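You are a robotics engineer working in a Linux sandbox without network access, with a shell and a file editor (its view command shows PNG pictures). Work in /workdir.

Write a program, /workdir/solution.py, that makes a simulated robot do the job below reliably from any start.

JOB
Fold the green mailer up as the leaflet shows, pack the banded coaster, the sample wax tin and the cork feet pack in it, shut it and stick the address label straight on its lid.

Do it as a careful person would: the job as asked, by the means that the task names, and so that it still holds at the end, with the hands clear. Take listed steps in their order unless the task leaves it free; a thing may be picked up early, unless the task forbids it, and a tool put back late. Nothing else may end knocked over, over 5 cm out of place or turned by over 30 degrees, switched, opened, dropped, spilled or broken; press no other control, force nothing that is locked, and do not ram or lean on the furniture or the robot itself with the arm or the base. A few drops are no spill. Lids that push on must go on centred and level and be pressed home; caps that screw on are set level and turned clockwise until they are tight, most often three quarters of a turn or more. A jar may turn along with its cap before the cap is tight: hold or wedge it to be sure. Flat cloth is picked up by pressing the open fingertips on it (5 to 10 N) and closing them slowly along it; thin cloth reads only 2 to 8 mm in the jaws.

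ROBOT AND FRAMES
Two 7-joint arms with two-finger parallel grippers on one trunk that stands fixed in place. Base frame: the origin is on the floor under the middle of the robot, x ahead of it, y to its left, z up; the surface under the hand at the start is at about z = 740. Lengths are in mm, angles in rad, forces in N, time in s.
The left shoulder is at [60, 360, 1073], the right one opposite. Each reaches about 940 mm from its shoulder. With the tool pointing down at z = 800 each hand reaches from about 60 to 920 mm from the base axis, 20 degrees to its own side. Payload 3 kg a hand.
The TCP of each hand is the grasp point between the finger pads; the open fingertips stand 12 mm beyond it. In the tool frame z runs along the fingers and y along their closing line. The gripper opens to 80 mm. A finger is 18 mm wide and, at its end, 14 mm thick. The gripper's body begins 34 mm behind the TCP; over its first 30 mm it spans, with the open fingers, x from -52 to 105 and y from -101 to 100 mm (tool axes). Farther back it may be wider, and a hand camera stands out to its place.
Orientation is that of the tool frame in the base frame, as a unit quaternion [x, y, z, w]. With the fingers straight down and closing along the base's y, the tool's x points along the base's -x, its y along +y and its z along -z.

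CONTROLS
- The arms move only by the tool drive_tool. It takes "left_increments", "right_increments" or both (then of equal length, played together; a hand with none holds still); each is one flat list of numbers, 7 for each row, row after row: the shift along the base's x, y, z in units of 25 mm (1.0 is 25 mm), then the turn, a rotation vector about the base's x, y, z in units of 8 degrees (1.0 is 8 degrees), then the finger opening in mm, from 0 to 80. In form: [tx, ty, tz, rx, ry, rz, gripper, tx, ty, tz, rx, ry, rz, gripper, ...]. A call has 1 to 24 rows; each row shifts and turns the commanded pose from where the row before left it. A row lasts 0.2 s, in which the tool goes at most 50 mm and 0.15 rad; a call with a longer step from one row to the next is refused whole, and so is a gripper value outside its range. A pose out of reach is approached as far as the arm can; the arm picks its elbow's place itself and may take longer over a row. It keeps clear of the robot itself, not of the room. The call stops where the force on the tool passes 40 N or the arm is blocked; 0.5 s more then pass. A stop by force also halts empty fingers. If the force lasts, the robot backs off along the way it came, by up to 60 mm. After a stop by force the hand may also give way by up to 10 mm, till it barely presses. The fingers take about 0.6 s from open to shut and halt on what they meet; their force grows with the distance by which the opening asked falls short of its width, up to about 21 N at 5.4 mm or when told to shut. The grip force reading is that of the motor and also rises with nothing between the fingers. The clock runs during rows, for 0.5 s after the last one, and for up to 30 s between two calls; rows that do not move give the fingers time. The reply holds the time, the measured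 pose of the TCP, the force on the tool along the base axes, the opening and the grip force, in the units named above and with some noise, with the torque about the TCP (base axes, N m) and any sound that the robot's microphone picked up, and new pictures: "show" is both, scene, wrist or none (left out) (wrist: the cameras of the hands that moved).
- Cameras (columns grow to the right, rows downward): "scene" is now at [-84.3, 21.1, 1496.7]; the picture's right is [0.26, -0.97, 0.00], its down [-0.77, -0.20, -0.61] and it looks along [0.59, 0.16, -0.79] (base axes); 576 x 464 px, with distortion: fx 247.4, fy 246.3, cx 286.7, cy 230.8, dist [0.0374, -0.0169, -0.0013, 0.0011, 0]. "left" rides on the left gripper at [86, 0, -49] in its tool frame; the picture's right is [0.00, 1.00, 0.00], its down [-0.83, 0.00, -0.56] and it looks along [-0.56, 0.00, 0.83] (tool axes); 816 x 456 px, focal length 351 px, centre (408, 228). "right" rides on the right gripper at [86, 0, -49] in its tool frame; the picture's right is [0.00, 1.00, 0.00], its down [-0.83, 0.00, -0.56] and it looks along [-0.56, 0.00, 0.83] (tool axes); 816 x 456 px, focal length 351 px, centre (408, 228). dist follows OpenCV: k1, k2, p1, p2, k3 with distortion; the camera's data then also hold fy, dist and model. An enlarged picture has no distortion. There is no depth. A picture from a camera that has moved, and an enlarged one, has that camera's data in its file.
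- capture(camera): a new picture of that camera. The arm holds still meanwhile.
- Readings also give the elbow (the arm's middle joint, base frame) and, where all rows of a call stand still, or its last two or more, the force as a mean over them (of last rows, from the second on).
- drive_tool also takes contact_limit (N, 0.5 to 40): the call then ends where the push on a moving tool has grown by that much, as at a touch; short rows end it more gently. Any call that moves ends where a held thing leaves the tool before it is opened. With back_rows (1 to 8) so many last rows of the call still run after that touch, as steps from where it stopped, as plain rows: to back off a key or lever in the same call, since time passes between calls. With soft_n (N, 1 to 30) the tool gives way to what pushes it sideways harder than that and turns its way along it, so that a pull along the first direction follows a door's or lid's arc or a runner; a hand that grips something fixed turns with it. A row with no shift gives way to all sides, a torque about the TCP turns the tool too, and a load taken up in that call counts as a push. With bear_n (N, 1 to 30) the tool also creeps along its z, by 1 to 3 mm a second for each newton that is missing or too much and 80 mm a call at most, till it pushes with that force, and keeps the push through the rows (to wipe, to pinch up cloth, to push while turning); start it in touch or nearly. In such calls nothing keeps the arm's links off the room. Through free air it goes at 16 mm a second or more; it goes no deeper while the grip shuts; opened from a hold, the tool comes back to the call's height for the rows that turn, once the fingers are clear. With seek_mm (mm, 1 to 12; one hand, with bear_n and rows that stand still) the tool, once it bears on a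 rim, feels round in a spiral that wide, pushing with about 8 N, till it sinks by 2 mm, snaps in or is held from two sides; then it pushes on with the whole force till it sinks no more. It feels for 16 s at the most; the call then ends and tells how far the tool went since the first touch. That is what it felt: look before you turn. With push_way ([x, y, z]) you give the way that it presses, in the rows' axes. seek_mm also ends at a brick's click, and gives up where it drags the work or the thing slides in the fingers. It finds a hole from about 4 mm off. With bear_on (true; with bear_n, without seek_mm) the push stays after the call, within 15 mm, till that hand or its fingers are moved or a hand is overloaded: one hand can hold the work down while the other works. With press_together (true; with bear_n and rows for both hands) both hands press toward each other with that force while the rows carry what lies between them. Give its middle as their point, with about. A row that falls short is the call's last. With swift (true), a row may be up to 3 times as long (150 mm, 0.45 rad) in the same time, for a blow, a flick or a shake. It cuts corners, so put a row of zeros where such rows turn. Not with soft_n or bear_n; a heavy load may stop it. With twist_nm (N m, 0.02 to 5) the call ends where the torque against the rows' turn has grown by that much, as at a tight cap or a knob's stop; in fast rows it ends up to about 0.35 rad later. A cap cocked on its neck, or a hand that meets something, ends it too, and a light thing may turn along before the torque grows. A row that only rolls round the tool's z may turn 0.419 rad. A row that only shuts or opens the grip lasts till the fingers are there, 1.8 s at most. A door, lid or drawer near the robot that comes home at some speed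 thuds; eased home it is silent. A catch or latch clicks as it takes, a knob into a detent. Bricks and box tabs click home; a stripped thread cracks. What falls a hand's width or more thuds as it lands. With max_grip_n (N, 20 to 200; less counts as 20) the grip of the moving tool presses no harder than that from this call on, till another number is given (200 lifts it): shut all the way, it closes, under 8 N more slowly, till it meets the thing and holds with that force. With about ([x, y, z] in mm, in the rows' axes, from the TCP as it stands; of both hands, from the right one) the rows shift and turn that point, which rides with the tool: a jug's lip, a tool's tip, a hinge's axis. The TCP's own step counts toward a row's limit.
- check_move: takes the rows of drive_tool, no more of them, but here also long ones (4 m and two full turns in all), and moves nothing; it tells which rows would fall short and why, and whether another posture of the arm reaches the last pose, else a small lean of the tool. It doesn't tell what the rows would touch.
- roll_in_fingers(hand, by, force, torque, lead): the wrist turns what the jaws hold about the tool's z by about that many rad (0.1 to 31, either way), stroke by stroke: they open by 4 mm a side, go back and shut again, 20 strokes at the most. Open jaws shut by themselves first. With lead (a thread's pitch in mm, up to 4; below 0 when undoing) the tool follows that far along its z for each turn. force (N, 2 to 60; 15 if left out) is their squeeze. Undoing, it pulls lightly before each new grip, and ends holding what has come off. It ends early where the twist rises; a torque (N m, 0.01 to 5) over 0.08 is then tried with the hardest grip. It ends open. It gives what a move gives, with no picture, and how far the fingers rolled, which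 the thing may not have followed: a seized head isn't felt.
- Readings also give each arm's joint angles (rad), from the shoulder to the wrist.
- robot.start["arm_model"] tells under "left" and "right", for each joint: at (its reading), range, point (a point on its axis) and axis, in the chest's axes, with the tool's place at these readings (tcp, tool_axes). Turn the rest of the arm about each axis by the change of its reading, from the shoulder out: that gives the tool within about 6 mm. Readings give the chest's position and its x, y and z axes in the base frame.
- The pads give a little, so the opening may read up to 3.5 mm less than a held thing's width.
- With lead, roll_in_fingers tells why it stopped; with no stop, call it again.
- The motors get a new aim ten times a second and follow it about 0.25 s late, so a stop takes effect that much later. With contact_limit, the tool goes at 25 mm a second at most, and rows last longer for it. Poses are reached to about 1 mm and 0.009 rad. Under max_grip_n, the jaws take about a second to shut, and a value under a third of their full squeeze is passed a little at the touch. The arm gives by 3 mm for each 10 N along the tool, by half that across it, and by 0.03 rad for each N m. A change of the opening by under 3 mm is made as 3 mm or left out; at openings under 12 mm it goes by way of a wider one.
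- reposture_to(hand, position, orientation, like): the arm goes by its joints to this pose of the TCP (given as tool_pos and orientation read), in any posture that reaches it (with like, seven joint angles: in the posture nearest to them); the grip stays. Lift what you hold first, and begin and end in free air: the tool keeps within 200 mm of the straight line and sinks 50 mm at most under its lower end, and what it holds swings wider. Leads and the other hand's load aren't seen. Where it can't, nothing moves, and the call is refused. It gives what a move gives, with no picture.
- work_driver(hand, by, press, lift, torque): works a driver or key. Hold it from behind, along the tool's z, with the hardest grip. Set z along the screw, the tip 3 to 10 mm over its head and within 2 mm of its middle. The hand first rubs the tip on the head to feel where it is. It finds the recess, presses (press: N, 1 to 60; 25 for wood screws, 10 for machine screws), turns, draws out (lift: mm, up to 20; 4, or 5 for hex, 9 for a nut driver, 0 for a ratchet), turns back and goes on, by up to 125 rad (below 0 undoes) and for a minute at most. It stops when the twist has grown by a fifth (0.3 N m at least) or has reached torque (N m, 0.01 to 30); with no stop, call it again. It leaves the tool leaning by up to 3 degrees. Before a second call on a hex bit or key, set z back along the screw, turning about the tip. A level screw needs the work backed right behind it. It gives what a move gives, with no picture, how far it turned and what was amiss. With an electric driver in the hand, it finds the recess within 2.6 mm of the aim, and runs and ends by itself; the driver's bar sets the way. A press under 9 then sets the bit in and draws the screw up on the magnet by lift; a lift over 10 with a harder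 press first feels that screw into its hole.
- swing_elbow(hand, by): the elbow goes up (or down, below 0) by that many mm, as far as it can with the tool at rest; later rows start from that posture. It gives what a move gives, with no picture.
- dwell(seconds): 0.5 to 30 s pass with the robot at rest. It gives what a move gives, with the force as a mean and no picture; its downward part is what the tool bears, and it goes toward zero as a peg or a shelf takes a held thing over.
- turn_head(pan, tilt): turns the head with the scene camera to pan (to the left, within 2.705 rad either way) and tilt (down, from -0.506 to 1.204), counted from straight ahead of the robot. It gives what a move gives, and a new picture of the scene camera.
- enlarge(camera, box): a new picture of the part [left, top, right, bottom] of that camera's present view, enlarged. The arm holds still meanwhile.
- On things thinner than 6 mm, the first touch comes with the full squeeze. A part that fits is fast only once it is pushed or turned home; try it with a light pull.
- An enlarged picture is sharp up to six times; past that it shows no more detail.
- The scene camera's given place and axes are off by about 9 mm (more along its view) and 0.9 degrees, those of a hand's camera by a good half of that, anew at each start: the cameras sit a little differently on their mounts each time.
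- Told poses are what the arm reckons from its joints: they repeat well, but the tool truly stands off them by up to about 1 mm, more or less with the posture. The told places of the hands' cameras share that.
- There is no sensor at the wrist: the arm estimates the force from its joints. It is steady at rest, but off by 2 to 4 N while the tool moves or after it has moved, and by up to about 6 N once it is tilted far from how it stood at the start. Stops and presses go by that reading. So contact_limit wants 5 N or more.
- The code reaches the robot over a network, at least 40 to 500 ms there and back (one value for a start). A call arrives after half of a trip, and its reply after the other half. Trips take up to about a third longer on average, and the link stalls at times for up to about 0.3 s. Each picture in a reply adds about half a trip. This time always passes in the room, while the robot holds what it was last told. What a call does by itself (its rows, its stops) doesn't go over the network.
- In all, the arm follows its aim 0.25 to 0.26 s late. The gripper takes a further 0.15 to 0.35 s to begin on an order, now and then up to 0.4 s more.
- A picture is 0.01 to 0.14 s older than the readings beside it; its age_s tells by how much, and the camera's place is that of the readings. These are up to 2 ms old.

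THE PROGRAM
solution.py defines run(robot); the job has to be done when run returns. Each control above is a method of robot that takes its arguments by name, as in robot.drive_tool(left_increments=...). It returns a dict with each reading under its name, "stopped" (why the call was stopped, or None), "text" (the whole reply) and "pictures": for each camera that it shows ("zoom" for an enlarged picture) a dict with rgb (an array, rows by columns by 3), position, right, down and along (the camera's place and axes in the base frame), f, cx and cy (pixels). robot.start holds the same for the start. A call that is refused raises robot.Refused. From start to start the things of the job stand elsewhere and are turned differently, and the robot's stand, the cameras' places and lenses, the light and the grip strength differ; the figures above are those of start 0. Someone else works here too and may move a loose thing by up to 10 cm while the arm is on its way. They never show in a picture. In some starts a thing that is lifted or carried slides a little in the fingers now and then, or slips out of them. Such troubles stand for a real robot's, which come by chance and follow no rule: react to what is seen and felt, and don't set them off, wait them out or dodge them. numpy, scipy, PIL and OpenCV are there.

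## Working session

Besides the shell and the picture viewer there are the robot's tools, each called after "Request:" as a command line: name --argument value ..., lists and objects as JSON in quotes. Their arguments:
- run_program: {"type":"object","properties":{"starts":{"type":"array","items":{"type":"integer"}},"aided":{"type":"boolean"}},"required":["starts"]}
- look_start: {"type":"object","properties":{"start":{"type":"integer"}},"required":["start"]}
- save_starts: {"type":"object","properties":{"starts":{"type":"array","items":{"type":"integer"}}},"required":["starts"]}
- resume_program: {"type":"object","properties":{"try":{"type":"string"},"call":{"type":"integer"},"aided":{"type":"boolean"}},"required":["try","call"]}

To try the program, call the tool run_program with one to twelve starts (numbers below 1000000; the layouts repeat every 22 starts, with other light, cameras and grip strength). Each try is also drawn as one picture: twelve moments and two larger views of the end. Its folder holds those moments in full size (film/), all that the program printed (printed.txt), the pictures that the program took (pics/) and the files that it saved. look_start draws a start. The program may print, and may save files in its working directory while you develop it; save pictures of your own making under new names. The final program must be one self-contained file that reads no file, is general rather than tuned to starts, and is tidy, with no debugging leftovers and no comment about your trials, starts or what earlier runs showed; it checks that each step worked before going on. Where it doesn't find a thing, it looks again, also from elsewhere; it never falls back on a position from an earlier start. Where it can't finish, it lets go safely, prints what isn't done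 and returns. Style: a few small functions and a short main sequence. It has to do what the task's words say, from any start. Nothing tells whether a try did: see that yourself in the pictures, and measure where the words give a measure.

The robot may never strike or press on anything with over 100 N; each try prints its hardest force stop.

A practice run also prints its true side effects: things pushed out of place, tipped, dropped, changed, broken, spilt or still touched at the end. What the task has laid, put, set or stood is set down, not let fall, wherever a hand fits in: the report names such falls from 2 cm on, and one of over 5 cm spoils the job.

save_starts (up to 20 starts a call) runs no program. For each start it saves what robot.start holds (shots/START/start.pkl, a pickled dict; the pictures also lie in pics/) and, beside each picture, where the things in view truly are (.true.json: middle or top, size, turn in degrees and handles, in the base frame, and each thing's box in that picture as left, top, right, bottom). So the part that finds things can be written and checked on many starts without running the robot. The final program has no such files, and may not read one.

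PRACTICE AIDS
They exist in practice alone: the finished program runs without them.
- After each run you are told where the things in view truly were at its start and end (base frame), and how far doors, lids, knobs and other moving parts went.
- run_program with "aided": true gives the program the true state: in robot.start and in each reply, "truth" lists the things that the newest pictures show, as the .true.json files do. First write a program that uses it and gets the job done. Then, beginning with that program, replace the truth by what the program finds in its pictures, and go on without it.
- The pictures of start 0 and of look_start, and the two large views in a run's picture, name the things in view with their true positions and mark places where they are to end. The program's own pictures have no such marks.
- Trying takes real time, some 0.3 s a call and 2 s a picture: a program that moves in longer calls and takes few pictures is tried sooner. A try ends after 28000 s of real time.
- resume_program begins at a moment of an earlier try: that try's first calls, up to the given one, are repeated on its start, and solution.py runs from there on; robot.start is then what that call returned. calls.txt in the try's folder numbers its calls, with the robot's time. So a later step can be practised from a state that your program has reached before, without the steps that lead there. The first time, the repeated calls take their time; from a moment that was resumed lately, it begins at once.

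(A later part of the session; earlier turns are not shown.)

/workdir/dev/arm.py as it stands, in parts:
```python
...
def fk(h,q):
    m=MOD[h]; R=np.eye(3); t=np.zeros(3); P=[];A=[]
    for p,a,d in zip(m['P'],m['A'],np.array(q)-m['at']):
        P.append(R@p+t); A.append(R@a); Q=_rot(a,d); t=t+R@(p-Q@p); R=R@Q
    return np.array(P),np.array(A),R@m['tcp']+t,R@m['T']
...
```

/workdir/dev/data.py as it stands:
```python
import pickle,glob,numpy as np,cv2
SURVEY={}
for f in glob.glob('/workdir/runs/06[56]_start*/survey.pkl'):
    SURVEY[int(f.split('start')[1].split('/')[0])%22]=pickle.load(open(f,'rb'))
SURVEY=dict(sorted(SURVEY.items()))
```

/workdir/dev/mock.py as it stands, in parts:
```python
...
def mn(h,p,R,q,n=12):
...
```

View /workdir/pics/sheet.png

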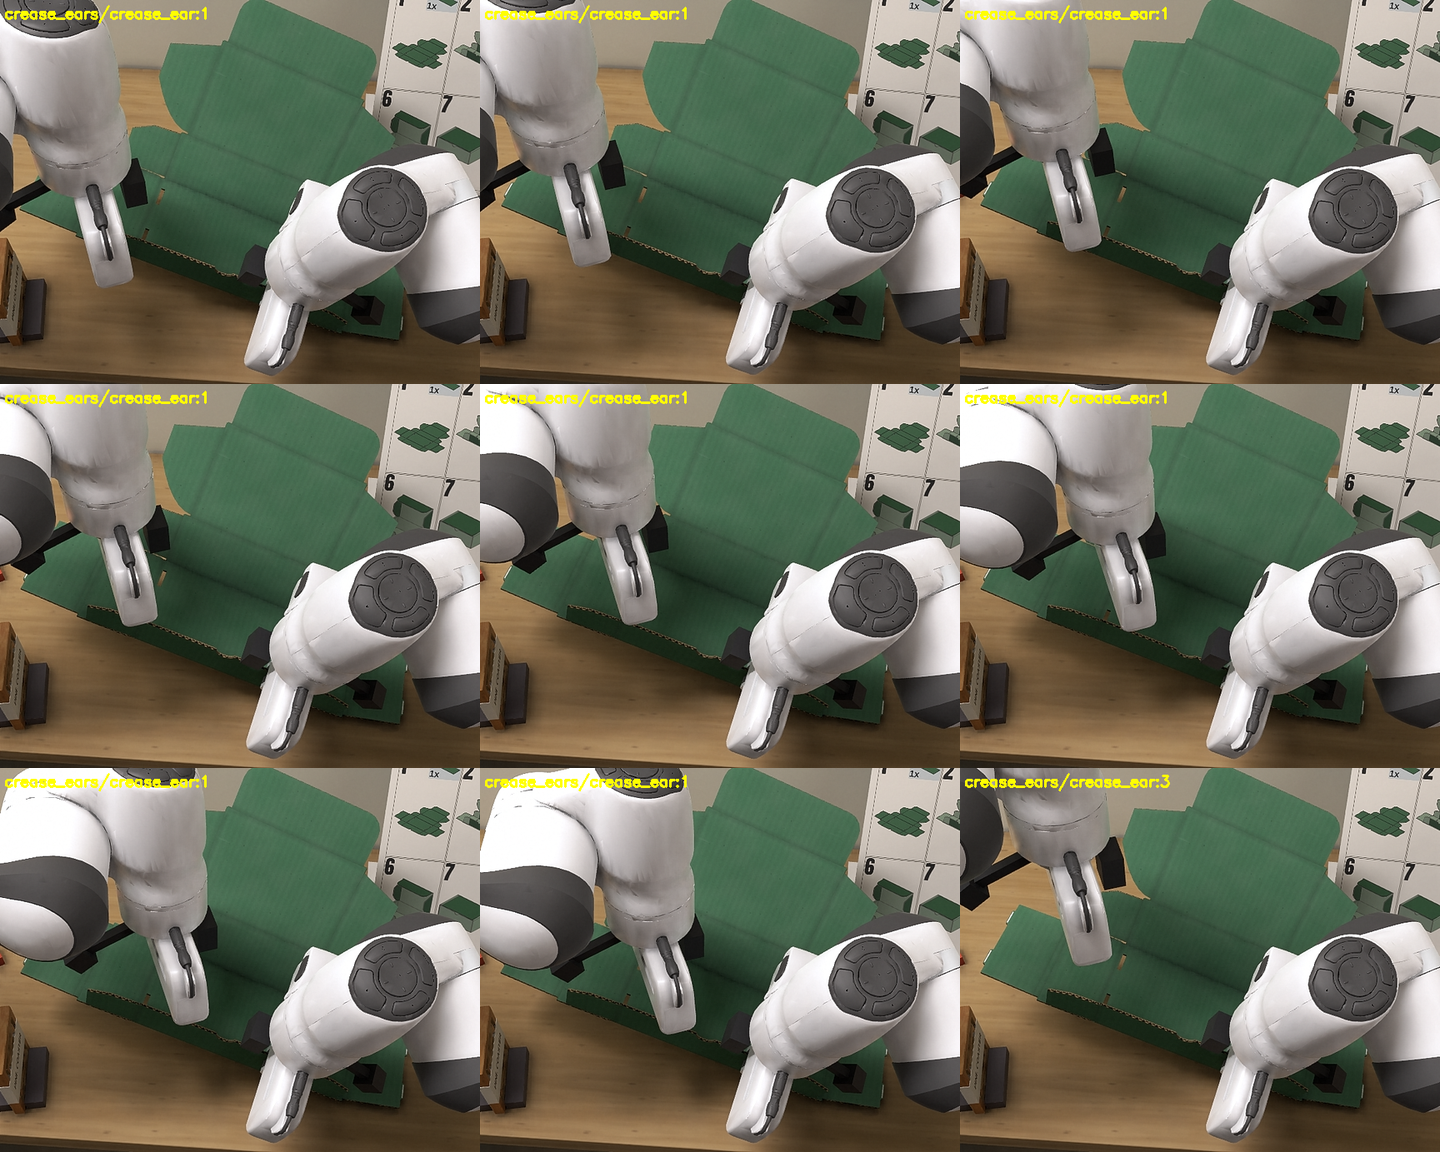

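```bash
cd /workdir && for f in h1 h2 i1 i3 i4 i5 i6 i7 i8 j1 j2 j3 k1 k2; do echo "--- $f"; cat dev/$f.py | cut -c1-260; done
```

```text
--- h1
FH=V(0,-63.8,1.45); BH=V(0,63.8,1.45)
def wall_grip(b,u,incl,tilt=0,grip=0,dv=0,dz=0):
    hinge=BH-127.6*along(tilt)+V(u,dv,dz)
    return b.pose(hinge-57*along(incl),along(incl),OUT,grip)
def main(g):
    b=Box((412,84),-99); S=1; H=-1; M=b.M; U=45; h=b.on(H); z=rot(UP,-45)@along(120); x=V(-1,-1,0)
    def st(tag,name=None):
        g.look(tag,M,name); t=g.things.get('back wall'); print('    back hinge',M.T@(V(*t['pivot'])-b.c),g.n-t['t'],'off',M.T@(g.pose('right')[0]-g.cmd['right'][0]))
    down=dict(bear_n=8,push_way=[0,0,-1])
    g.go({S:[wall_grip(b,U,64,60,dv=2),wall_grip(b,U,72,72,dv=2)]},step=11); st(72)
    g.go({S:STILL*3},**down); st('pin')
    g.go({H:[h.tip((30,175,80),z,x),h.tip((280,150,260),DN,FRONT)]}); st('H off')
    for t,i in ((85,85),(100,95),(115,105)):
        g.go({S:[wall_grip(b,U,i,t,dv=2)]},step=8,**down); st((t,i))
    for t,i,dv in ((130,108,0),(145,108,-10),(157,110,-25),(166,112,-35),(172,115,-40)):
        g.go({S:[wall_grip(b,U,i,t,dv=dv)]},step=11); st((t,i),'t%d'%t if t in (145,172) else None)
    g.note(g.robot.dwell(seconds=3)); st('held')
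    for t,i,dv in ((157,110,-25),(140,108,-5),(122,105,5),(110,100,5)):
        g.go({S:[wall_grip(b,U,i,t,dv=dv,dz=3)]},step=11); st((t,i))
    g.go({S:STILL*3},**down); st('pin')
    for t,i in ((97,95),(85,88),(72,85)):
        g.go({S:[wall_grip(b,U,i,t,dv=5,dz=3)]},step=6,**down); st((t,i))
    for t,i in ((55,85),(35,88),(15,90),(0,90)):
        g.go({S:[wall_grip(b,U,i,t,dz=3)]},step=11); st(t,'t%d'%t if t in (0,55) else None)
--- h2
FH=V(0,-63.8,1.45); BH=V(0,63.8,1.45)
def wall_grip(b,u,incl,tilt=0,grip=0,dv=0,dz=0):
    hinge=BH-127.6*along(tilt)+V(u,dv,dz)
    return b.pose(hinge-57*along(incl),along(incl),OUT,grip)
def main(g):
    b=Box((412,84),-99); S=1; H=-1; M=b.M; U=45
    def st(tag,name=None):
        g.look(tag,M,name); t=g.things.get('back wall'); print('    back hinge',M.T@(V(*t['pivot'])-b.c),g.n-t['t'],'off',M.T@(g.pose('right')[0]-g.cmd['right'][0]),g.r['time'])
    down=dict(bear_n=8,push_way=[0,0,-1])
    for hold in (1,2,4):
        g.go({S:[wall_grip(b,U,115,137,dv=0,dz=-1)]},step=11); st('deep')
        for k in range(hold): g.note(g.robot.dwell(seconds=30))
        st('held')
        g.go({S:[wall_grip(b,U,i,t,dv=0,dz=-1) for t,i in ((122,105),(110,100),(97,95),(85,88),(72,85),(55,85),(35,88),(15,90),(0,90))]},step=11); st('flat')
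        g.go({S:[wall_grip(b,U,i,t,dv=0,dz=-1) for t,i in ((122,105),(110,100),(97,95),(85,88),(72,85),(55,85),(35,88),(15,90))[::-1]]},step=11); st('up')
--- i1
def main(g):
    b=Box((412,83),-99); S=1; H=-1; M=b.M; U=45; h=b.on(H)
    def st(tag,name=None): g.look(tag,M,name)
    g.go({S:[wall_grip(b,U,i,0,dz=0) for i in (100,110,120,124)]},step=11); st('FW'); g.note(g.robot.dwell(seconds=20))
    g.go({S:[wall_grip(b,U,i,0,dz=0) for i in (110,100,88)]},step=11); st('FW')
    F=lambda th,r=40,up=0,off=15: earpose(h,88,th,42,r,0,0,0,-1,off,up)
    g.go({H:[F(-10,35,100)]}); g.go({H:[F(-10,35)]},step=20); st('front')
    for th in (30,60,90,120):
        g.go({H:[F(th-15,off=16),F(th,45,off=14)]},step=10); st(th)
    g.go({H:[F(100),F(75),F(75,up=80)]},step=15); st('rel','front')
    B=lambda th,psi=0,up=0,a=27: earpose(h,63,th,35,52,a,-15,psi,1,15,up)
    g.go({H:[B(-25,up=130)]}); g.go({H:[B(-25)]},step=20); st('back','b0')
    for th,psi,a in ((0,0,27),(30,10,27),(60,35,22),(90,55,15),(120,60,15)):
        g.go({H:[B(th,psi,a=a)]},step=10); st(th,'b%d'%th if th in (30,120) else None)
    g.go({H:[B(100,60,a=15),B(70,50,a=15),B(70,50,80,15)]},step=15); st('rel')
    g.go({H:[h.pose((250,0,250),DN,FRONT)]}); st('rel','back')
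--- i3
def main(g):
    b=Box((412,82),-99); S=1; H=-1; M=b.M; U=45; h=b.on(H)
    def st(tag,name=None): g.look(tag,M,name)
    B=lambda th,psi=60,up=0,a=15,r=46: earpose(h,72,th,38,r,a,-5,psi,1,15,up)
    g.go({H:[B(35,up=100)]}); g.go({H:[B(35)]},step=20); st('back')
    g.go({H:[B(t) for t in (60,90,120,135,149)]},step=10); st(149,'e149'); g.note(g.robot.dwell(seconds=8))
    g.go({H:[B(t) for t in (130,100,70)]+[B(70,up=100)]},step=15); st('rel')
    g.go({H:[inner(h,(260,210),20,0)]}); st('ready','ears')
    hold=lambda rho: Rolled(h,rho).pose((-U,-63.8,58.5),DN,IN,0)
    g.go({S:[hold(r) for r in (10,20,32)]},step=8); st('rolled','rolled')
    print([ (k,M.T@(V(*g.things[k]['pivot'])-b.c)) for k in ('left outer wall','left inner wall','back wall')], M.T@(V(*g.things['left inner wall']['handles'][0])-b.c))
--- i4
def main(g):
    b=Box((412,82),-99); S=1; H=-1; M=b.M; U=45; h=b.on(H)
    def st(tag,name=None): g.look(tag,M,name)
    hold=lambda rho: Rolled(h,rho).pose((-U,-63.8,58.5),DN,IN,0)
    g.go({H:[inner(h,(275,190),15,0)]})
    g.go({S:[hold(r) for r in (8,16,24)]},step=8); st('rolled','rolled')
    print(M.T@(V(*g.things['left inner wall']['handles'][0])-b.c),Rolled(h,24).pt((235,0,1.5)))
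    def tip(rho,ow,d=120,a=15,w=0): return inner(h,Rolled(h,rho).pt((103.2+d*cos(ow)+9*sin(ow),0,1.5+d*sin(ow)-9*cos(ow)))[::2],a,w,-5)
    g.go({H:[inner(h,(235,140),15,0,-5)]},step=15); st('by')
    for rho,ow in ((24,5),(22,20),(16,35),(8,50),(0,65),(0,80),(0,90)):
        g.go({H:[tip(rho,ow)],S:[hold(rho)]},step=12); st((rho,ow),'s%d'%ow if ow in (20,90) else None)
    for phi,a,w in ((25,20,40),(50,20,70),(75,20,70),(95,15,66),(115,8,58),(130,0,52)):
        C=(100-48*sin(phi)+5*cos(phi),72+48*cos(phi)+5*sin(phi))
        g.go({H:[inner(h,C,a,w,-5)]},step=10); st(phi,'p%d'%phi if phi in (75,130) else None)
    for w in (36,24,16):
        g.go({H:[h.tip((107-w/2,-5,30),DN,FRONT,w)]},step=5); st('w%d'%w)
    g.go({H:[h.tip((100,-5,30),DN,FRONT,0)]},step=5); st('shut','shut'); print(g.r['text'])
--- i5
def main(g):
    b=Box((413,81),-99); S=1; H=-1; M=b.M; U=45; h=b.on(H)
    def st(tag,name=None): g.look(tag,M,name)
    g.go({S:[(None,None,40)]}); st('open')
    g.go({S:[b.pose((60,-64,170),DN,OUT,80),b.pose((65,-40,300),DN,OUT),b.pose((65,150,300),DN,OUT)]}); st('over')
    g.go({S:[b.pose((65,150,218),DN,OUT)]},step=20); st('straddle')
    g.go({S:[b.pose((65,110,230),DN,OUT,50),b.pose((65,68,236),DN,OUT,20)]},step=10); st('pulled')
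    g.go({S:[b.pose((65,62,236),DN,OUT,8)]},step=10); st('pulled','up')
    for phi,a,w in ((95,15,66),(115,8,58),(130,0,52)):
        C=(100-48*sin(phi)+5*cos(phi),72+48*cos(phi)+5*sin(phi))
        g.go({H:[inner(h,C,a,w,-8)]},step=10); st(phi,'p%d'%phi if phi in (130,) else None)
    for w in (36,24,16):
        g.go({H:[h.tip((107-w/2,-8,30),DN,FRONT,w)]},step=5); st('w%d'%w)
    g.go({H:[h.tip((100,-8,30),DN,FRONT,0)]},step=5); st('shut','shut')
    g.go({H:[(None,None,50)]}); st('open')
--- i6
def main(g):
    b=Box((412,84),-99); S=1; H=-1; M=b.M; U=45; h=b.on(H)
    def st(tag,name=None): g.look(tag,M,name)
    g.go({H:[h.tip((100,-8,30),DN,FRONT,12)]},step=5); st('w12')
    for z in (27,25,23,21,19):
        g.go({H:[h.tip((100,-8,z),DN,FRONT,12)]},step=2); st(z)
        if g.force('left')[2]>15: break
    g.go({H:[(None,None,0)]}); st('shut','shut')
    g.go({H:[(None,None,50)]}); st('open')
    g.go({H:[h.tip((100,-8,90),DN,FRONT)]}); st('up')
    g.snap('left','w')
--- i7
def main(g):
    b=Box((412,84),-99); S=1; H=-1; M=b.M; U=45; h=b.on(H)
    def st(tag,name=None):
        g.look(tag,M,name); print('     tcp',M.T@(g.pose('left')[0]-b.c))
    g.go({H:[h.tip((100,-8,30),DN,FRONT,0)]},step=5); st('w0')
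    g.go({H:[h.tip((100,-8,21),DN,FRONT,0)]},step=2); st('press')
    for w in (16,0,20,0):
        g.go({H:[(None,None,w)]*3},step=5); st('w%d'%w)
    g.go({H:[(None,None,50)]}); st('open')
    g.go({H:[h.tip((100,-8,90),DN,FRONT)]}); st('up')
    g.snap('left','w')
--- i8
def main(g):
    b=Box((412,85),-99); S=1; H=-1; M=b.M; U=45; h=b.on(H)
    def st(tag,name=None):
        g.look(tag,M,name)
    g.go({H:[h.tip((100,-8,30),DN,FRONT,0)]},step=5); st('w0')
    g.go({S:[(None,None,60)]*2}); g.go({S:[b.pose((65,62,300),DN,OUT)]}); st('off')
    Z=(-sin(20),0,-cos(20)); g.go({S:[b.pose((150,-20,300),Z,OUT,50),b.pose((130,-64,200),Z,OUT),b.pose((90,-64,100),Z,OUT),b.pose((75,-64,55),Z,OUT)]}); st('at FW')
    g.go({S:[b.pose((75,-50,55),Z,OUT),b.pose((75,-41,55),Z,OUT)]},step=4); st('pushed')
    g.go({S:[b.pose((75,-38,55),Z,OUT)]},step=4); st('pushed','fw')
    g.go({H:[(None,None,16)]*3}); st('w16')
    for z in (27,24,21):
        g.go({H:[h.tip((100,-8,z),DN,FRONT)]},step=2); st(z)
    g.go({H:[(None,None,22)]*3}); st('w22')
    g.go({H:[(None,None,14)]*3}); st('w14')
    g.go({H:[(None,None,50)]}); st('open')
--- j1
def main(g):
    b=Box((412,82),-99); M=b.M
    def st(tag,name=None): g.look(tag,M,name)
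    g.go({-1:[park(b.on(-1))]})
    g.go({1:[(None,None,44),(None,),b.pose((45,-64,160),DN,OUT),park(b)]}); st('free')
    b=true_box(g)
    take_fw(g,b.on(-1)); st('held'); b=true_box(g)
    ears(g,b,1,st)
    b=true_box(g); print(b.c,b.yaw)
    flap_up(g,b,1,st)
--- j2
def main(g):
    b=Box((413,83),-99); M=b.M; S=1; h=b.on(S); o=b.on(-S)
    def st(tag,name=None): g.look(tag,M,name)
    g.home(1,inner(h,(235,260),0,0))
    leave_fw(g,o); g.home(-1,deep(o,76,up=190))
    g.go({-S:[deep(o,76,grip=40,up=80)]}); g.go({-S:[deep(o,76,grip=40),deep(o,76)]+STILL*3},step=15); st('deep')
    lid_up(g,b,S,st)
    flap_up(g,b,S,st)
    def roll(phi,a,w): return inner(h,(100-48*sin(phi)+5*cos(phi),72+48*cos(phi)+5*sin(phi)),a,w,-5)
    for a in ((25,20,40),(50,20,70),(75,20,70),(95,15,66),(115,8,58),(130,0,52)):
        g.go({S:[roll(*a)]},step=10); st(a[0],'p130' if a[0]==130 else None)
    for w in (36,24,16):
        g.go({S:[h.tip((107-w/2,-5,30),DN,FRONT,w)]},step=5); st('w%d'%w,'w16' if w==16 else None)
--- j3
def main(g):
    b=Box((413,83),-99); M=b.M; S=1; h=b.on(S); o=b.on(-S)
    def st(tag,name=None): g.look(tag,M,name)
    g.home(1,inner(h,(235,230),0,0))
    leave_fw(g,o); g.home(-1,fw_hold(o,0,78,grip=50,up=90))
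    take_fw(g,o); st('held')
    flap_up(g,b,S,st)
    g.note(g.robot.dwell(seconds=3))
    g.go({S:[inner(h,(135,120),15,0,-5),inner(h,(180,105),15,0,-5),inner(h,(215,160),15,0,-5)]},step=20); st('flap')
    g.go({-S:[fw_hold(o,0,80),(None,None,44),(None,),fw_hold(o,0,80,grip=44,up=70)]},step=20); st('free'); b=true_box(g); h=b.on(S); o=b.on(-S); print(b.c,b.yaw)
    press_ear(g,h,st); b=true_box(g); h=b.on(S); o=b.on(-S); print(b.c,b.yaw)
    hold_walls(g,o,st)
    g.go({S:[h.tip((110,0,150),lean(10),FRONT,0)]},step=20); st('off','off')
--- k1
def main(g):
    b=true_box(g); M=b.M
    def st(tag,name=None): g.look(tag,M,name)
    lift(g,b,st); roll_over(g,b,st)
    b=true_box(g); take_fw(g,b); st('held'); b=true_box(g)
    ears(g,b,-1,st); g.go({-1:[park(b.on(-1))]})
    leave_fw(g,b); g.go({1:[park(b)]}); st('free'); b=true_box(g)
    take_fw(g,b.on(-1)); st('held'); b=true_box(g)
    ears(g,b,1,st); b=true_box(g); S=1; h=b; o=b.on(-1)
    flap_up(g,b,S,st)
    g.note(g.robot.dwell(seconds=3))
    g.go({S:[inner(h,(135,120),15,0,-5),inner(h,(180,105),15,0,-5),inner(h,(215,160),15,0,-5)]},step=20); st('flap')
    g.go({-S:[fw_hold(o,0,80),(None,None,44),(None,),fw_hold(o,0,80,grip=44,up=70)]},step=20); st('free'); b=true_box(g); h=b.on(S); o=b.on(-S); print(b.c,b.yaw)
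    press_ear(g,h,st); b=true_box(g); h=b.on(S); o=b.on(-S); print(b.c,b.yaw)
    hold_walls(g,o,st)
    g.go({S:[h.tip((110,0,150),lean(10),FRONT,0)]},step=20); st('off','off')
--- k2
def main(g):
    b=Box((410,85),-99); M=b.M
    def st(tag,name=None): g.look(tag,M,name)
    roll_over(g,b,st)
    b=true_box(g); take_fw(g,b); st('held'); b=true_box(g)
    ears(g,b,-1,st); g.go({-1:[park(b.on(-1))]})
    leave_fw(g,b); g.go({1:[park(b)]}); st('free'); b=true_box(g)
    take_fw(g,b.on(-1)); st('held'); b=true_box(g)
    ears(g,b,1,st); b=true_box(g); S=1; h=b; o=b.on(-1)
    flap_up(g,b,S,st)
    g.note(g.robot.dwell(seconds=3))
    g.go({S:[inner(h,(135,120),15,0,-5),inner(h,(180,105),15,0,-5),inner(h,(215,160),15,0,-5)]},step=20); st('flap')
    g.go({-S:[fw_hold(o,0,80),(None,None,44),(None,),fw_hold(o,0,80,grip=44,up=70)]},step=20); st('free'); b=true_box(g); h=b.on(S); o=b.on(-S); print(b.c,b.yaw)
    press_ear(g,h,st); b=true_box(g); h=b.on(S); o=b.on(-S); print(b.c,b.yaw)
    hold_walls(g,o,st)
    g.go({S:[h.tip((110,0,150),lean(10),FRONT,0)]},step=20); st('off','off')
```

```bash
cd /workdir && cat dev/mock.py; cat dev/kin.py; cat dev/plan.py
```

```text
"""dry run: python3 dev/mock.py layouts [file]; reports reach, arm gaps and clutter"""
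import sys,io,os,numpy as np,contextlib,traceback
sys.path.insert(0,'/workdir/dev')
from arm import *
from data import SURVEY
def rz(d): return Rot.from_euler('z',d,degrees=True).as_matrix()
def solid(t,tent=False):
    a,b,c=t['size']; z0,z1=t['foot_top_z']
    g=np.array([(x,y,z) for x in np.linspace(-a/2,a/2,int(a/12)+2) for y in np.linspace(-b/2,b/2,int(b/12)+2) for z in np.linspace(0,z1-z0,int((z1-z0)/12)+2)])
    if tent: g=g[abs(abs(g[:,1])-(b/2)*(1-g[:,2]/c))<7]
    else: g=g[(abs(g[:,0])>a/2-1)|(abs(g[:,1])>b/2-1)|(g[:,2]>z1-z0-1)]
    return g@rz(t['yaw']).T+np.array([*t['centre'][:2],z0])
def parts(w):
    return {'f+':(-9,9,w/2,w/2+14,-10,12),'f-':(-9,9,-w/2-14,-w/2,-10,12),'F+':(-10,10,w/2,w/2+24,-36,-10),'F-':(-10,10,-w/2-24,-w/2,-36,-10),
       'body':(-23,23,-101,101,-60,-35),'Body':(-31,31,-101,101,-103,-60),'block':(-53,-30,-17,17,-86,-47),'cam':(30,110,-15,15,-88,-49)}
def mn(h,p,R,q,n=12):
    q=np.array(q,float); m=MOD[h]
    for it in range(n):
        P,A,t,T=fk(h,q); e=np.r_[(p-t)/300,Rot.from_matrix(R@T.T).as_rotvec()]
        if np.linalg.norm(e)<1e-4: break
        J=np.vstack([np.cross(A,t-P).T/300,A.T]); d=J.T@np.linalg.solve(J@J.T+1e-4*np.eye(6),e)
        out=(q+d<m['rng'][:,0])|(q+d>m['rng'][:,1])
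        if out.any(): J[:,out]=0; d=J.T@np.linalg.solve(J@J.T+1e-3*np.eye(6),e)
        q=np.clip(q+d*min(1,0.3/max(1e-9,abs(d).max())),*m['rng'].T)
    return q,np.linalg.norm(e)*300
class Refused(Exception): pass
class Mock:
    Refused=Refused; mock=True
    def __init__(s,k):
        S=SURVEY[k]; s.k=k; s.T={n:dict(t,name=n) for n,t in S['things'].items()}; s.st=S['start']; s.tag='start'; s.bad={}; s.t=0; s.n=0
        s.q={h:np.array(s.st[h+'_joint angles']) for h in MOD}; s.cmd={h:fk(h,s.q[h])[2:] for h in MOD}; s.w={h:80. for h in MOD}
        T=s.T; s.C={'leaf':solid(T['mailer leaflet'],True),'feed':solid(T['label feeder']),'stand':solid(T['coaster stand']),'coas':solid(dict(T['coaster stand'],size=[14,96,99],foot_top_z=[740,839])),
          'tin':solid(T['sample wax tin']),'cork':solid(T['cork feet pack']),'label':solid(T['address label'])}
        s.start=dict(s.reply(),arm_model=AM)
    def reply(s,**kw):
        r={'stopped':None,'text':'','time':s.t,'chest position':[0,0,1073],'chest axes':np.eye(3).tolist(),'truth':list(s.T.values()),'head pan, tilt':[0,0.9],'pictures':{},**kw}; s.n+=1
        for h,q in s.q.items():
            P,A,t,T=fk(h,q); r.update({h+'_tool_pos':t.tolist(),h+'_orientation':Rot.from_matrix(T).as_quat().tolist(),h+'_contact_force':[0,0,0],h+'_moment':[0,0,0],h+'_grip_width':s.width(h),h+'_grasp_force':0,h+'_joint angles':q.round(3).tolist()})
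        return r
    def width(s,h):
        f=sys._getframe()
        while f:
            L=f.f_locals
            if h=='left' and s.w[h]==0 and f.f_code.co_filename=='solution.py' and 'name' in L and 'width' in L:
                s.C.pop(L['name'][:4],None); return L['width']-1
            f=f.f_back
        return 71.1 if s.w[h]==70 else max(s.w[h],2.5)
    def flag(s,kind,v):
        k=(s.tag,kind); s.bad[k]=min(s.bad.get(k,1e9),v)
    def check(s,hands):
        g=gap(s.q['left'],s.q['right'])[0]
        if g[0]<5: s.flag('gap:'+g[1]+'/'+g[2],g[0])
        for h in hands:
            q=s.q[h]; P,A,t,T=fk(h,q); K=caps(h,q); m=np.minimum(q-MOD[h]['rng'][:,0],MOD[h]['rng'][:,1]-q)
            if m.min()<0.04: s.flag(h[0]+':j%d'%(m.argmin()+1),m.min())
            if abs(q[5])<0.0: s.flag(h[0]+':sing',abs(q[5]))
            B=np.array(list(parts(s.w[h]).values()),float); names=list(parts(0))
            low=min(min(a[2],b[2])-r for n,(a,b,r) in K.items() if n not in('body','cam','fing','base'))
            low=min(low,min((t+T@[x,y,z])[2] for b in B[4:] for x in b[:2] for y in b[2:4] for z in b[4:]))
            own=min((segd(*K[a][:2],*K[b][:2])-K[a][2]-K[b][2],a+'/'+b) for a in ('base','sh','upper') for b in ('wrist','l6','l7','body','cam'))
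            if own[0]<5: s.flag(h[0]+':own '+own[1],own[0])
            if low<745: s.flag(h[0]+':table',low-740)
            for n,X in s.C.items():
                if np.linalg.norm(X.mean(0)-t)>650: continue
                L=(X-t)@T; d=np.maximum(B[:,None,::2]-L,L-B[:,None,1::2]); d=(np.linalg.norm(np.maximum(d,0),axis=2)+np.minimum(d.max(2),0)).min(1); best=(d.min(),names[d.argmin()])
                for c in ('elbow','fore','bulge','wrist','l6','l7'):
                    a,b,r=K[c]; u=np.clip((X-a)@(b-a)/((b-a)@(b-a)),0,1)[:,None]; best=min(best,(np.linalg.norm(X-a-u*(b-a),axis=1).min()-r,c))
                if best[0]<10 and not (best[1][0] in 'fF' and best[1]!='fore' and ('pick' in s.tag or 'take_label' in s.tag)): s.flag(h[0]+':'+n+'/'+best[1],best[0])
    def drive_tool(s,left_increments=None,right_increments=None,**kw):
        R={h:np.reshape(x,(-1,7)) for h,x in (('left',left_increments),('right',right_increments)) if x}; n=max(map(len,R.values())); assert n<=24
        for i in range(n):
            for h,rows in R.items():
                r=rows[i]; p,Q=s.cmd[h]; assert np.linalg.norm(r[:3])<=2.001 and np.linalg.norm(r[3:6])*np.radians(8)<=0.1501 and 0<=r[6]<=80
                s.cmd[h]=p+25*r[:3],Rot.from_rotvec(np.radians(8*r[3:6])).as_matrix()@Q; s.w[h]=r[6]
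                s.q[h],e=mn(h,*s.cmd[h],s.q[h])
                if e>2: s.flag(h[0]+':MISS',-e)
            if any(abs(rows[i][:6]).max()>0 for rows in R.values()) and (i%2 or i==n-1): s.check(R)
        s.t+=0.2*n+0.5
        return s.reply(**({'heard':'click, click'} if 'bear_n' in kw else {}))
    def reposture_to(s,hand,position,orientation,like):
        R=Rot.from_quat(orientation).as_matrix(); q,e=mn(hand,np.array(position),R,like,40); q0=s.q[hand]; p0=fk(hand,q0)[2]; p=np.array(position)
        if e>2: raise Refused('no posture')
        for u in np.linspace(0,1,12)[1:]:
            s.q[hand]=q0+(q-q0)*u; t=fk(hand,s.q[hand])[2]; (t[2]>min(p[2],p0[2])-60 and s.check([hand])); a=np.clip((t-p0)@(p-p0)/max(1,(p-p0)@(p-p0)),0,1); off=np.linalg.norm(t-p0-a*(p-p0))
            if off>300: s.flag(hand[0]+':swing',-off)
            if t[2]<min(p[2],p0[2])-150 and s.n>4: s.flag(hand[0]+':sink',t[2]-min(p[2],p0[2]))
        s.cmd[hand]=p,R; s.t+=3; return s.reply()
    def dwell(s,seconds): s.t+=seconds; return s.reply()
    def turn_head(s,pan,tilt): return s.capture('scene')
    def pic(s): return dict(rgb=np.zeros((8,8,3),np.uint8),position=np.array([0,0,1500.]),right=np.array([0,-1,0.]),down=np.array([-1,0,0.]),along=np.array([0,0,-1.]),f=250,cx=200,cy=200)
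    def capture(s,camera): return s.reply(pictures={camera:s.pic()})
    def enlarge(s,camera,box): return s.reply(pictures={'zoom':s.pic()})
def one(k,src,verbose):
    os.makedirs('/tmp/mock%d'%k,exist_ok=True); os.chdir('/tmp/mock%d'%k)
    m=Mock(k); ns={}; out=sys.stdout; err=''
    try: exec(compile(src,'solution.py','exec'),ns); ns['run'](m)
    except Exception: err=traceback.format_exc()[-900:]
    sys.stdout.flush(); sys.stdout=out; by={}
    for (tag,kind),v in m.bad.items(): by.setdefault(tag,[]).append('%s %.*f'%(kind,2*(':j' in kind or 'sing' in kind),v))
    return 'L%d [%s t=%d n=%d] '%(k,m.tag,m.t,m.n)+'; '.join('%s> %s'%(t,', '.join(v)) for t,v in by.items())+('\n'+err if err else '')+('\n'+''.join(l.split('\t')[0].rstrip()[:150]+'\n' for l in open('log.txt') if l[0]!='#') if verbose else '')
if __name__=='__main__':
    import multiprocessing as mp
    ks=list(SURVEY) if sys.argv[1]=='all' else [int(x) for x in sys.argv[1].split(',')]; src=open('/workdir/solution.py').read()
    with mp.Pool(2) as P:
        for r in P.starmap(one,[(k,src,len(sys.argv)>2) for k in ks]): print(r)
class Arm:
    def __init__(s,start,S):
        m=start['arm_model'][HAND[S]]; c=V(*start['chest position']); A=np.array(start['chest axes']).T; s.S=S
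        s.at=V(*m['at']); s.P=np.array(m['point'])@A.T+c; s.A=np.array([unit(A@a) for a in m['axis']]); s.lo,s.hi=np.array(m['range']).T
        s.tcp=A@m['tcp']+c; s.T=Rot.from_matrix(A@np.array(m['tool_axes']).T).as_matrix()
    def fk(s,q):
        R=np.eye(3); t=np.zeros(3); P=[]; A=[]
        for p,a,Q in zip(s.P,s.A,Rot.from_rotvec(s.A*(q-s.at)[:,None]).as_matrix()):
            P.append(R@p+t); A.append(R@a); t=t+R@(p-Q@p); R=R@Q
        return np.array(P),np.array(A),R@s.tcp+t,R@s.T
    def swivel(s,P):
        n=unit(P[5]-P[1]); out=unit(np.cross(n,UP))*s.S; e=P[3]-P[1]
        return np.arctan2(e@out,e@np.cross(out,n)*s.S),n
    def ik(s,p,R,q,swivel=None,n=60):
        q=np.array(q,float)
        for _ in range(n):
            P,A,t,T=s.fk(q); e=np.r_[(p-t)/300,Rot.from_matrix(R@T.T).as_rotvec()]; J=np.vstack([np.cross(A,t-P).T/300,A.T])
            if swivel is not None:
                a,ax=s.swivel(P); e=np.r_[e,0.1*(np.radians(swivel)-a)]; J=np.vstack([J,0.1*s.S*np.r_[A[:3]@ax,0,0,0,0]])
            d=J.T@np.linalg.solve(J@J.T+1e-4*np.eye(len(e)),e); q=np.clip(q+d*min(1,0.3/max(1e-9,abs(d).max())),s.lo,s.hi)
            if abs(d).max()<1e-3: break
        return q,np.linalg.norm(e)*300
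    def posture(s,p,R,swivel):
        best=None
        for q0 in ((-0.4,0.6,1.0,2.2,-0.5,1,-0.8),(1.2,-0.6,-0.6,2.5,-0.4,1,-0.8)):
            for j7 in (-2.4,0.6):
                q=np.array(q0)*V(s.S,1,s.S,1,s.S,1,1); q[6]=j7; q,e=s.ik(p,R,q,swivel)
                cost=e+max(abs(q[0]),abs(q[2]))+abs(q[4])
                if best is None or cost<best[0]: best=cost,q,e
        return best[1:]
import sys,json,glob
sys.path.insert(0,'/workdir/dev')
from arm import *
exec(open('/workdir/dev/lib1.py').read())
LAY=[]
for k in range(12):
    T={}
    for f in glob.glob(f'/workdir/shots/{k}/pics/*.true.json'):
        for t in json.load(open(f))['things']: T[t['name']]=t
    LAY.append(T)
def box(k): m=LAY[k]['green mailer']; return Box(m['centre'],m['yaw'])
def sol(h,pose):
    q=np.array([0.6,0.3,0.07,2.1,0,0.8,-0.8]); best=None
    for j7 in (-0.8,-2.4,0.8):
        q[6]=j7; r=ik(h,pose[0],pose[1],q)
        if best is None or r[1]<best[1]: best=r
        if r[1]<1: break
    return best
def pair(f,tag='',lays=range(12)):
    out=[]
    for k in lays:
        l,r=f(box(k)); ql,el=sol('left',l); qr,er=sol('right',r); g=gap(ql,qr)[0]
        out.append('%d%s%s'%(g[0],'' if g[0]>30 else g[1][0]+g[2][0],'' if max(el,er)<2 else '!L'*int(el>2)+'!R'*int(er>2)))
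    print(tag,' '.join(out))
```

```bash
cd /workdir && grep -E '^[~#](7[89]|8[0-9]) ' runs/099_start1/log.txt | cut -c1-300; cat dev/arm.py | tail -25; cat runs/099_start1/printed.txt | tail -5
```

```text
~78 prepare_side/hold_front:2  L [ 0  1 -1] 0.0 R [ 0 -1  2] 44.2 	 [-1.4, 1.262, 2.334, 2.731, -0.963, 1.496, -0.271] [-0.452, 1.04, 1.51, 2.445, -1.452, 1.243, 0.569]
~79 prepare_side/hold_front:2  L [-1  0 -1] 50.1 R [0 0 2] 44.2 	 [-1.719, 0.382, 2.154, 2.958, -1.129, 0.417, -0.236] [-0.45, 1.04, 1.51, 2.445, -1.452, 1.243, 0.569]
~80 prepare_side/hold_front:3  L [ 0 -1  0] 50.1 R [0 0 2] 44.2 	 [-1.763, -0.332, 2.267, 2.864, -0.909, -0.216, -0.257] [-0.45, 1.04, 1.51, 2.445, -1.452, 1.241, 0.569]
~81 prepare_side/hold_front:4  L [-1 -2  0] 2.7 R [1 0 2] 44.2 	 [-1.754, -0.326, 2.255, 2.868, -0.909, -0.222, -0.26] [-0.45, 1.04, 1.51, 2.445, -1.452, 1.241, 0.569]
#86 NOTE prepare_side/tip_up:1 ['stopped in row 1 (left hand): the force on the tool passed its limit at 40 N (the readings are from after the stop); the commanded pose is now the measured one']
#86 prepare_side/tip_up:1 | BW=63 FW=78 LBE=69 | [405, 84, 742] -99.0 0 L [ 0 -1  0] 2.6 R [0 0 2] 44.2 	 [-1.752, -0.328, 2.255, 2.868, -0.909, -0.218, -0.258] [-0.45, 1.04, 1.51, 2.445, -1.452, 1.241, 0.569]
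def _rot(a,t):
    K=np.array([[0,-a[2],a[1]],[a[2],0,-a[0]],[-a[1],a[0],0]]); return np.eye(3)+np.sin(t)*K+(1-np.cos(t))*K@K
MOD={h:dict(at=np.array(m['at']),P=np.array(m['point'])+[0,0,1073],A=np.array(m['axis'])/np.linalg.norm(m['axis'],axis=1)[:,None],tcp=np.array(m['tcp'])+[0,0,1073],T=Rot.from_matrix(np.array(m['tool_axes']).T).as_matrix(),rng=np.array(m['range'])) for h,m in AM.items()}
def fk(h,q):
    m=MOD[h]; R=np.eye(3); t=np.zeros(3); P=[];A=[]
    for p,a,d in zip(m['P'],m['A'],np.array(q)-m['at']):
        P.append(R@p+t); A.append(R@a); Q=_rot(a,d); t=t+R@(p-Q@p); R=R@Q
    return np.array(P),np.array(A),R@m['tcp']+t,R@m['T']
def ik(h,p,R,q0=None,j3=0.07):
    q=np.array([0.6,0.3,j3,2.1,0,0.8,-0.8] if q0 is None else q0,float); m=MOD[h]
    for it in range(100):
        P,A,t,T=fk(h,q); e=np.r_[(p-t)/300,Rot.from_matrix(R@T.T).as_rotvec(),0.05*(j3-q[2])]
        J=np.vstack([np.cross(A,t-P).T/300,A.T,0.05*np.eye(7)[2]])
        d=J.T@np.linalg.solve(J@J.T+1e-4*np.eye(7),e); q=np.clip(q+d*min(1,0.3/max(1e-9,abs(d).max())),*m['rng'].T)
        if abs(d).max()<1e-4: break
    return q,np.linalg.norm(e[:6])*300
def caps(h,q):
    P,A,t,T=fk(h,q); x,y,z=T.T; f=A[4]*(1 if h=='right' else -1); s=A[5]*(1 if h=='right' else -1); w=P[4]
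    return {'base':(P[1]-[0,0,300],P[1],70),'sh':(P[1]-60*A[1],P[1]+60*A[1],62),'upper':(P[1],P[2],62),'elbow':(P[3]-60*A[3],P[3]+60*A[3],60),'fore':(w-310*f,w-210*f,60),'bulge':(w-200*f+80*s,w-20*f+80*s,28),'wrist':(w-10*s,w+70*s,50),
      'l6':(w,t-207*z,45),'l7':(t-270*z,t-130*z,44),'body':(t-70*z-72*y,t-70*z+72*y,33),'cam':(t-68*z+30*x,t-68*z+91*x,20),'fing':(t-15*z-40*y,t-15*z+40*y,18)}
def segd(a,b,c,d):
    t=np.linspace(0,1,13)[:,None]; p=a+(b-a)*t; e=d-c; s=np.clip((p-c)@e/(e@e),0,1)[:,None]; return np.linalg.norm(p-c-s*e,axis=1).min()
def gap(ql,qr,n=1):
    L=caps('left',ql);R=caps('right',qr)
    return sorted((round(segd(a[0],a[1],b[0],b[1])-a[2]-b[2]),k,l) for k,a in L.items() for l,b in R.items())[:n]
```

View /workdir/runs/099_start1/film/10_164s.png

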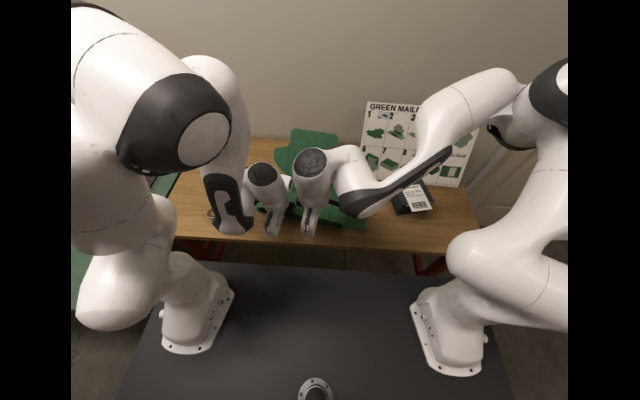

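```bash
cd /workdir && cat > /tmp/a.py <<'E'
import sys,re,ast,glob; sys.path.insert(0,'/workdir/dev')
import numpy as np
from mock import *
np.set_printoptions(precision=2,suppress=True,linewidth=200)
L=[l for l in open('/workdir/runs/099_start1/log.txt') if '\t' in l]
kinds={int(l.split()[0]):l.split()[-1] for l in open('/workdir/runs/099_start1/calls.txt') if l[0].isdigit()}
prev=None
def sv(h,q):
    P,A,t,T=fk(h,q); J=np.vstack([np.cross(A,t-P).T/300,A.T]); return np.linalg.svd(J)[1][-1]
for l in L:
    k=int(l.split()[0][1:]); a=re.findall(r'\[[^\]]*\]',l.split('\t')[1]); q=dict(left=np.array(eval(a[0])),right=np.array(eval(a[1])))
    if prev and kinds[k]=='drive_tool':
        for h in q:
            if abs(q[h]-prev[h]).max()>0.15:
                p0,R0=fk(h,prev[h])[2:]; p1,R1=fk(h,q[h])[2:]; x=prev[h]; rv=Rot.from_matrix(R1@R0.T).as_rotvec()
                for u in np.linspace(0,1,15)[1:]: x,e=mn(h,p0+(p1-p0)*u,Rot.from_rotvec(rv*u).as_matrix()@R0,x)
                print(k,l.split()[1][:28],h[0],q[h],'d',(x-q[h]),'sv %.2f'%sv(h,q[h]))
    prev=q
E
python3 /tmp/a.py
```

```text
7 raise_walls/seize_front:3 l [-0.49  1.16  1.    1.82 -0.6   0.97  1.35] d [-0.  0.  0. -0. -0.  0.  0.] sv 0.42
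9 raise_walls/seize_front:4 r [-0.26  1.15  1.21  2.31 -1.52  1.06  0.55] d [ 0.   -0.01 -0.    0.    0.   -0.01 -0.  ] sv 0.50
24 raise_walls/seize_front:16 r [-0.13  0.99  1.2   2.37 -1.63  1.13  0.78] d [-0.  0.  0.  0. -0.  0. -0.] sv 0.51
32 raise_walls/seize_front:21 r [-0.28  0.73  1.39  2.38 -1.57  1.21  0.69] d [-0.    0.01  0.    0.   -0.    0.01 -0.  ] sv 0.44
35 raise_walls/roll_over:3 r [-0.49  0.93  1.47  2.21 -1.26  1.17  0.24] d [ 0.   -0.01 -0.    0.    0.01 -0.01 -0.  ] sv 0.49
36 raise_walls/roll_over:5 l [-0.81  0.92  1.24  1.86 -0.43  1.25  1.23] d [-0.  0.  0. -0. -0.  0.  0.] sv 0.41
37 raise_walls/roll_over:6 l [-0.89  0.78  1.44  1.71 -0.28  1.52  1.25] d [-0.  0.  0. -0. -0.  0.  0.] sv 0.35
39 raise_walls/roll_over:7 r [-0.51  1.05  1.49  2.14 -1.04  1.23  0.08] d [-0.    0.01  0.01 -0.   -0.01  0.01  0.01] sv 0.49
41 raise_walls/roll_over:10 r [-0.38  1.23  1.34  1.66 -0.8   1.44 -0.3 ] d [-0.01  0.03  0.02 -0.   -0.03  0.02  0.01] sv 0.40
44 raise_walls/roll_over:23 r [-0.4   0.9   1.37  2.31 -1.25  1.03  0.36] d [-0.  0.  0. -0. -0.  0.  0.] sv 0.49
45 raise_walls/roll_over:23 r [-0.28  1.02  1.18  2.28 -1.36  0.95  0.4 ] d [ 0. -0. -0.  0.  0. -0. -0.] sv 0.47
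46 raise_walls/roll_over:24 r [-0.4   1.33  1.22  2.05 -0.91  1.13 -0.08] d [ 0. -0. -0.  0.  0. -0. -0.] sv 0.48
47 raise_walls/roll_over:25 r [-0.13  0.87  1.14  2.34 -1.55  1.    0.7 ] d [-0.  0.  0. -0. -0.  0.  0.] sv 0.48
48 raise_walls/roll_over:26 r [-0.29  0.73  1.42  2.42 -1.32  1.05  0.62] d [-0.    0.01  0.   -0.   -0.01  0.01  0.  ] sv 0.44
49 raise_walls:4 r [-0.62  0.75  2.    2.29 -1.    1.41  0.38] d [-0.01 -0.01  0.    0.    0.01 -0.01 -0.  ] sv 0.46
54 prepare_side/hold_front:2 r [-0.45  1.05  1.51  2.44 -1.45  1.26  0.57] d [ 0. -0. -0.  0.  0. -0. -0.] sv 0.53
55 prepare_side/hold_front:3 r [-0.34  1.13  1.26  2.38 -1.66  1.16  0.62] d [-0.  0.  0.  0. -0.  0. -0.] sv 0.52
60 prepare_side/tip_up:1 r [-0.67  1.13  1.31  2.61 -2.02  0.87  0.77] d [-0.  0.  0.  0. -0.  0. -0.] sv 0.41
62 prepare_side/crease_ears:14 l [-1.45  1.18  2.1   2.73 -0.95  1.44  0.17] d [-0. -0.  0.  0.  0. -0. -0.] sv 0.52
63 prepare_side/crease_ears:15 l [-1.03  1.01  1.58  2.59 -1.25  1.14  0.31] d [-0.   -0.04 -0.    0.    0.03 -0.04 -0.01] sv 0.52
65 prepare_side/crease_ears:15 l [-1.34  1.08  1.92  2.62 -1.05  1.33  0.12] d [ 0.01  0.02 -0.   -0.   -0.01  0.02  0.01] sv 0.53
66 prepare_side/crease_ears:16 l [-1.26  1.26  1.54  2.42 -1.55  1.12 -0.64] d [ 0.   -0.06 -0.01  0.    0.03 -0.06 -0.  ] sv 0.51
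67 prepare_side/crease_ears:17 l [-0.93  1.15  1.53  2.42 -1.41  1.25  0.8 ] d [-0.    0.01  0.   -0.   -0.    0.01  0.  ] sv 0.54
69 prepare_side/crease_ears:17 l [-1.21  1.14  1.84  2.47 -1.19  1.4   0.63] d [ 0.01  0.02  0.   -0.   -0.01  0.02  0.01] sv 0.54
70 prepare_side:10 l [-1.22  1.12  2.04  2.35 -1.02  1.54  0.58] d [ 0.  0. -0. -0. -0.  0.  0.] sv 0.54
71 prepare_side:11 r [-0.35  1.11  1.26  2.39 -1.66  1.14  0.62] d [-0.  0.  0.  0. -0.  0. -0.] sv 0.52
73 prepare_side/free_front:2 r [-0.45  1.04  1.51  2.45 -1.45  1.24  0.57] d [ 0. -0. -0.  0.  0. -0. -0.] sv 0.53
79 prepare_side/hold_front:2 l [-1.72  0.38  2.15  2.96 -1.13  0.42 -0.24] d [ 0.39  0.68 -0.46 -0.04 -0.43  0.67  0.17] sv 0.27
80 prepare_side/hold_front:3 l [-1.76 -0.33  2.27  2.86 -0.91 -0.22 -0.26] d [-0.    0.    0.    0.    0.01  0.   -0.01] sv 0.13
```

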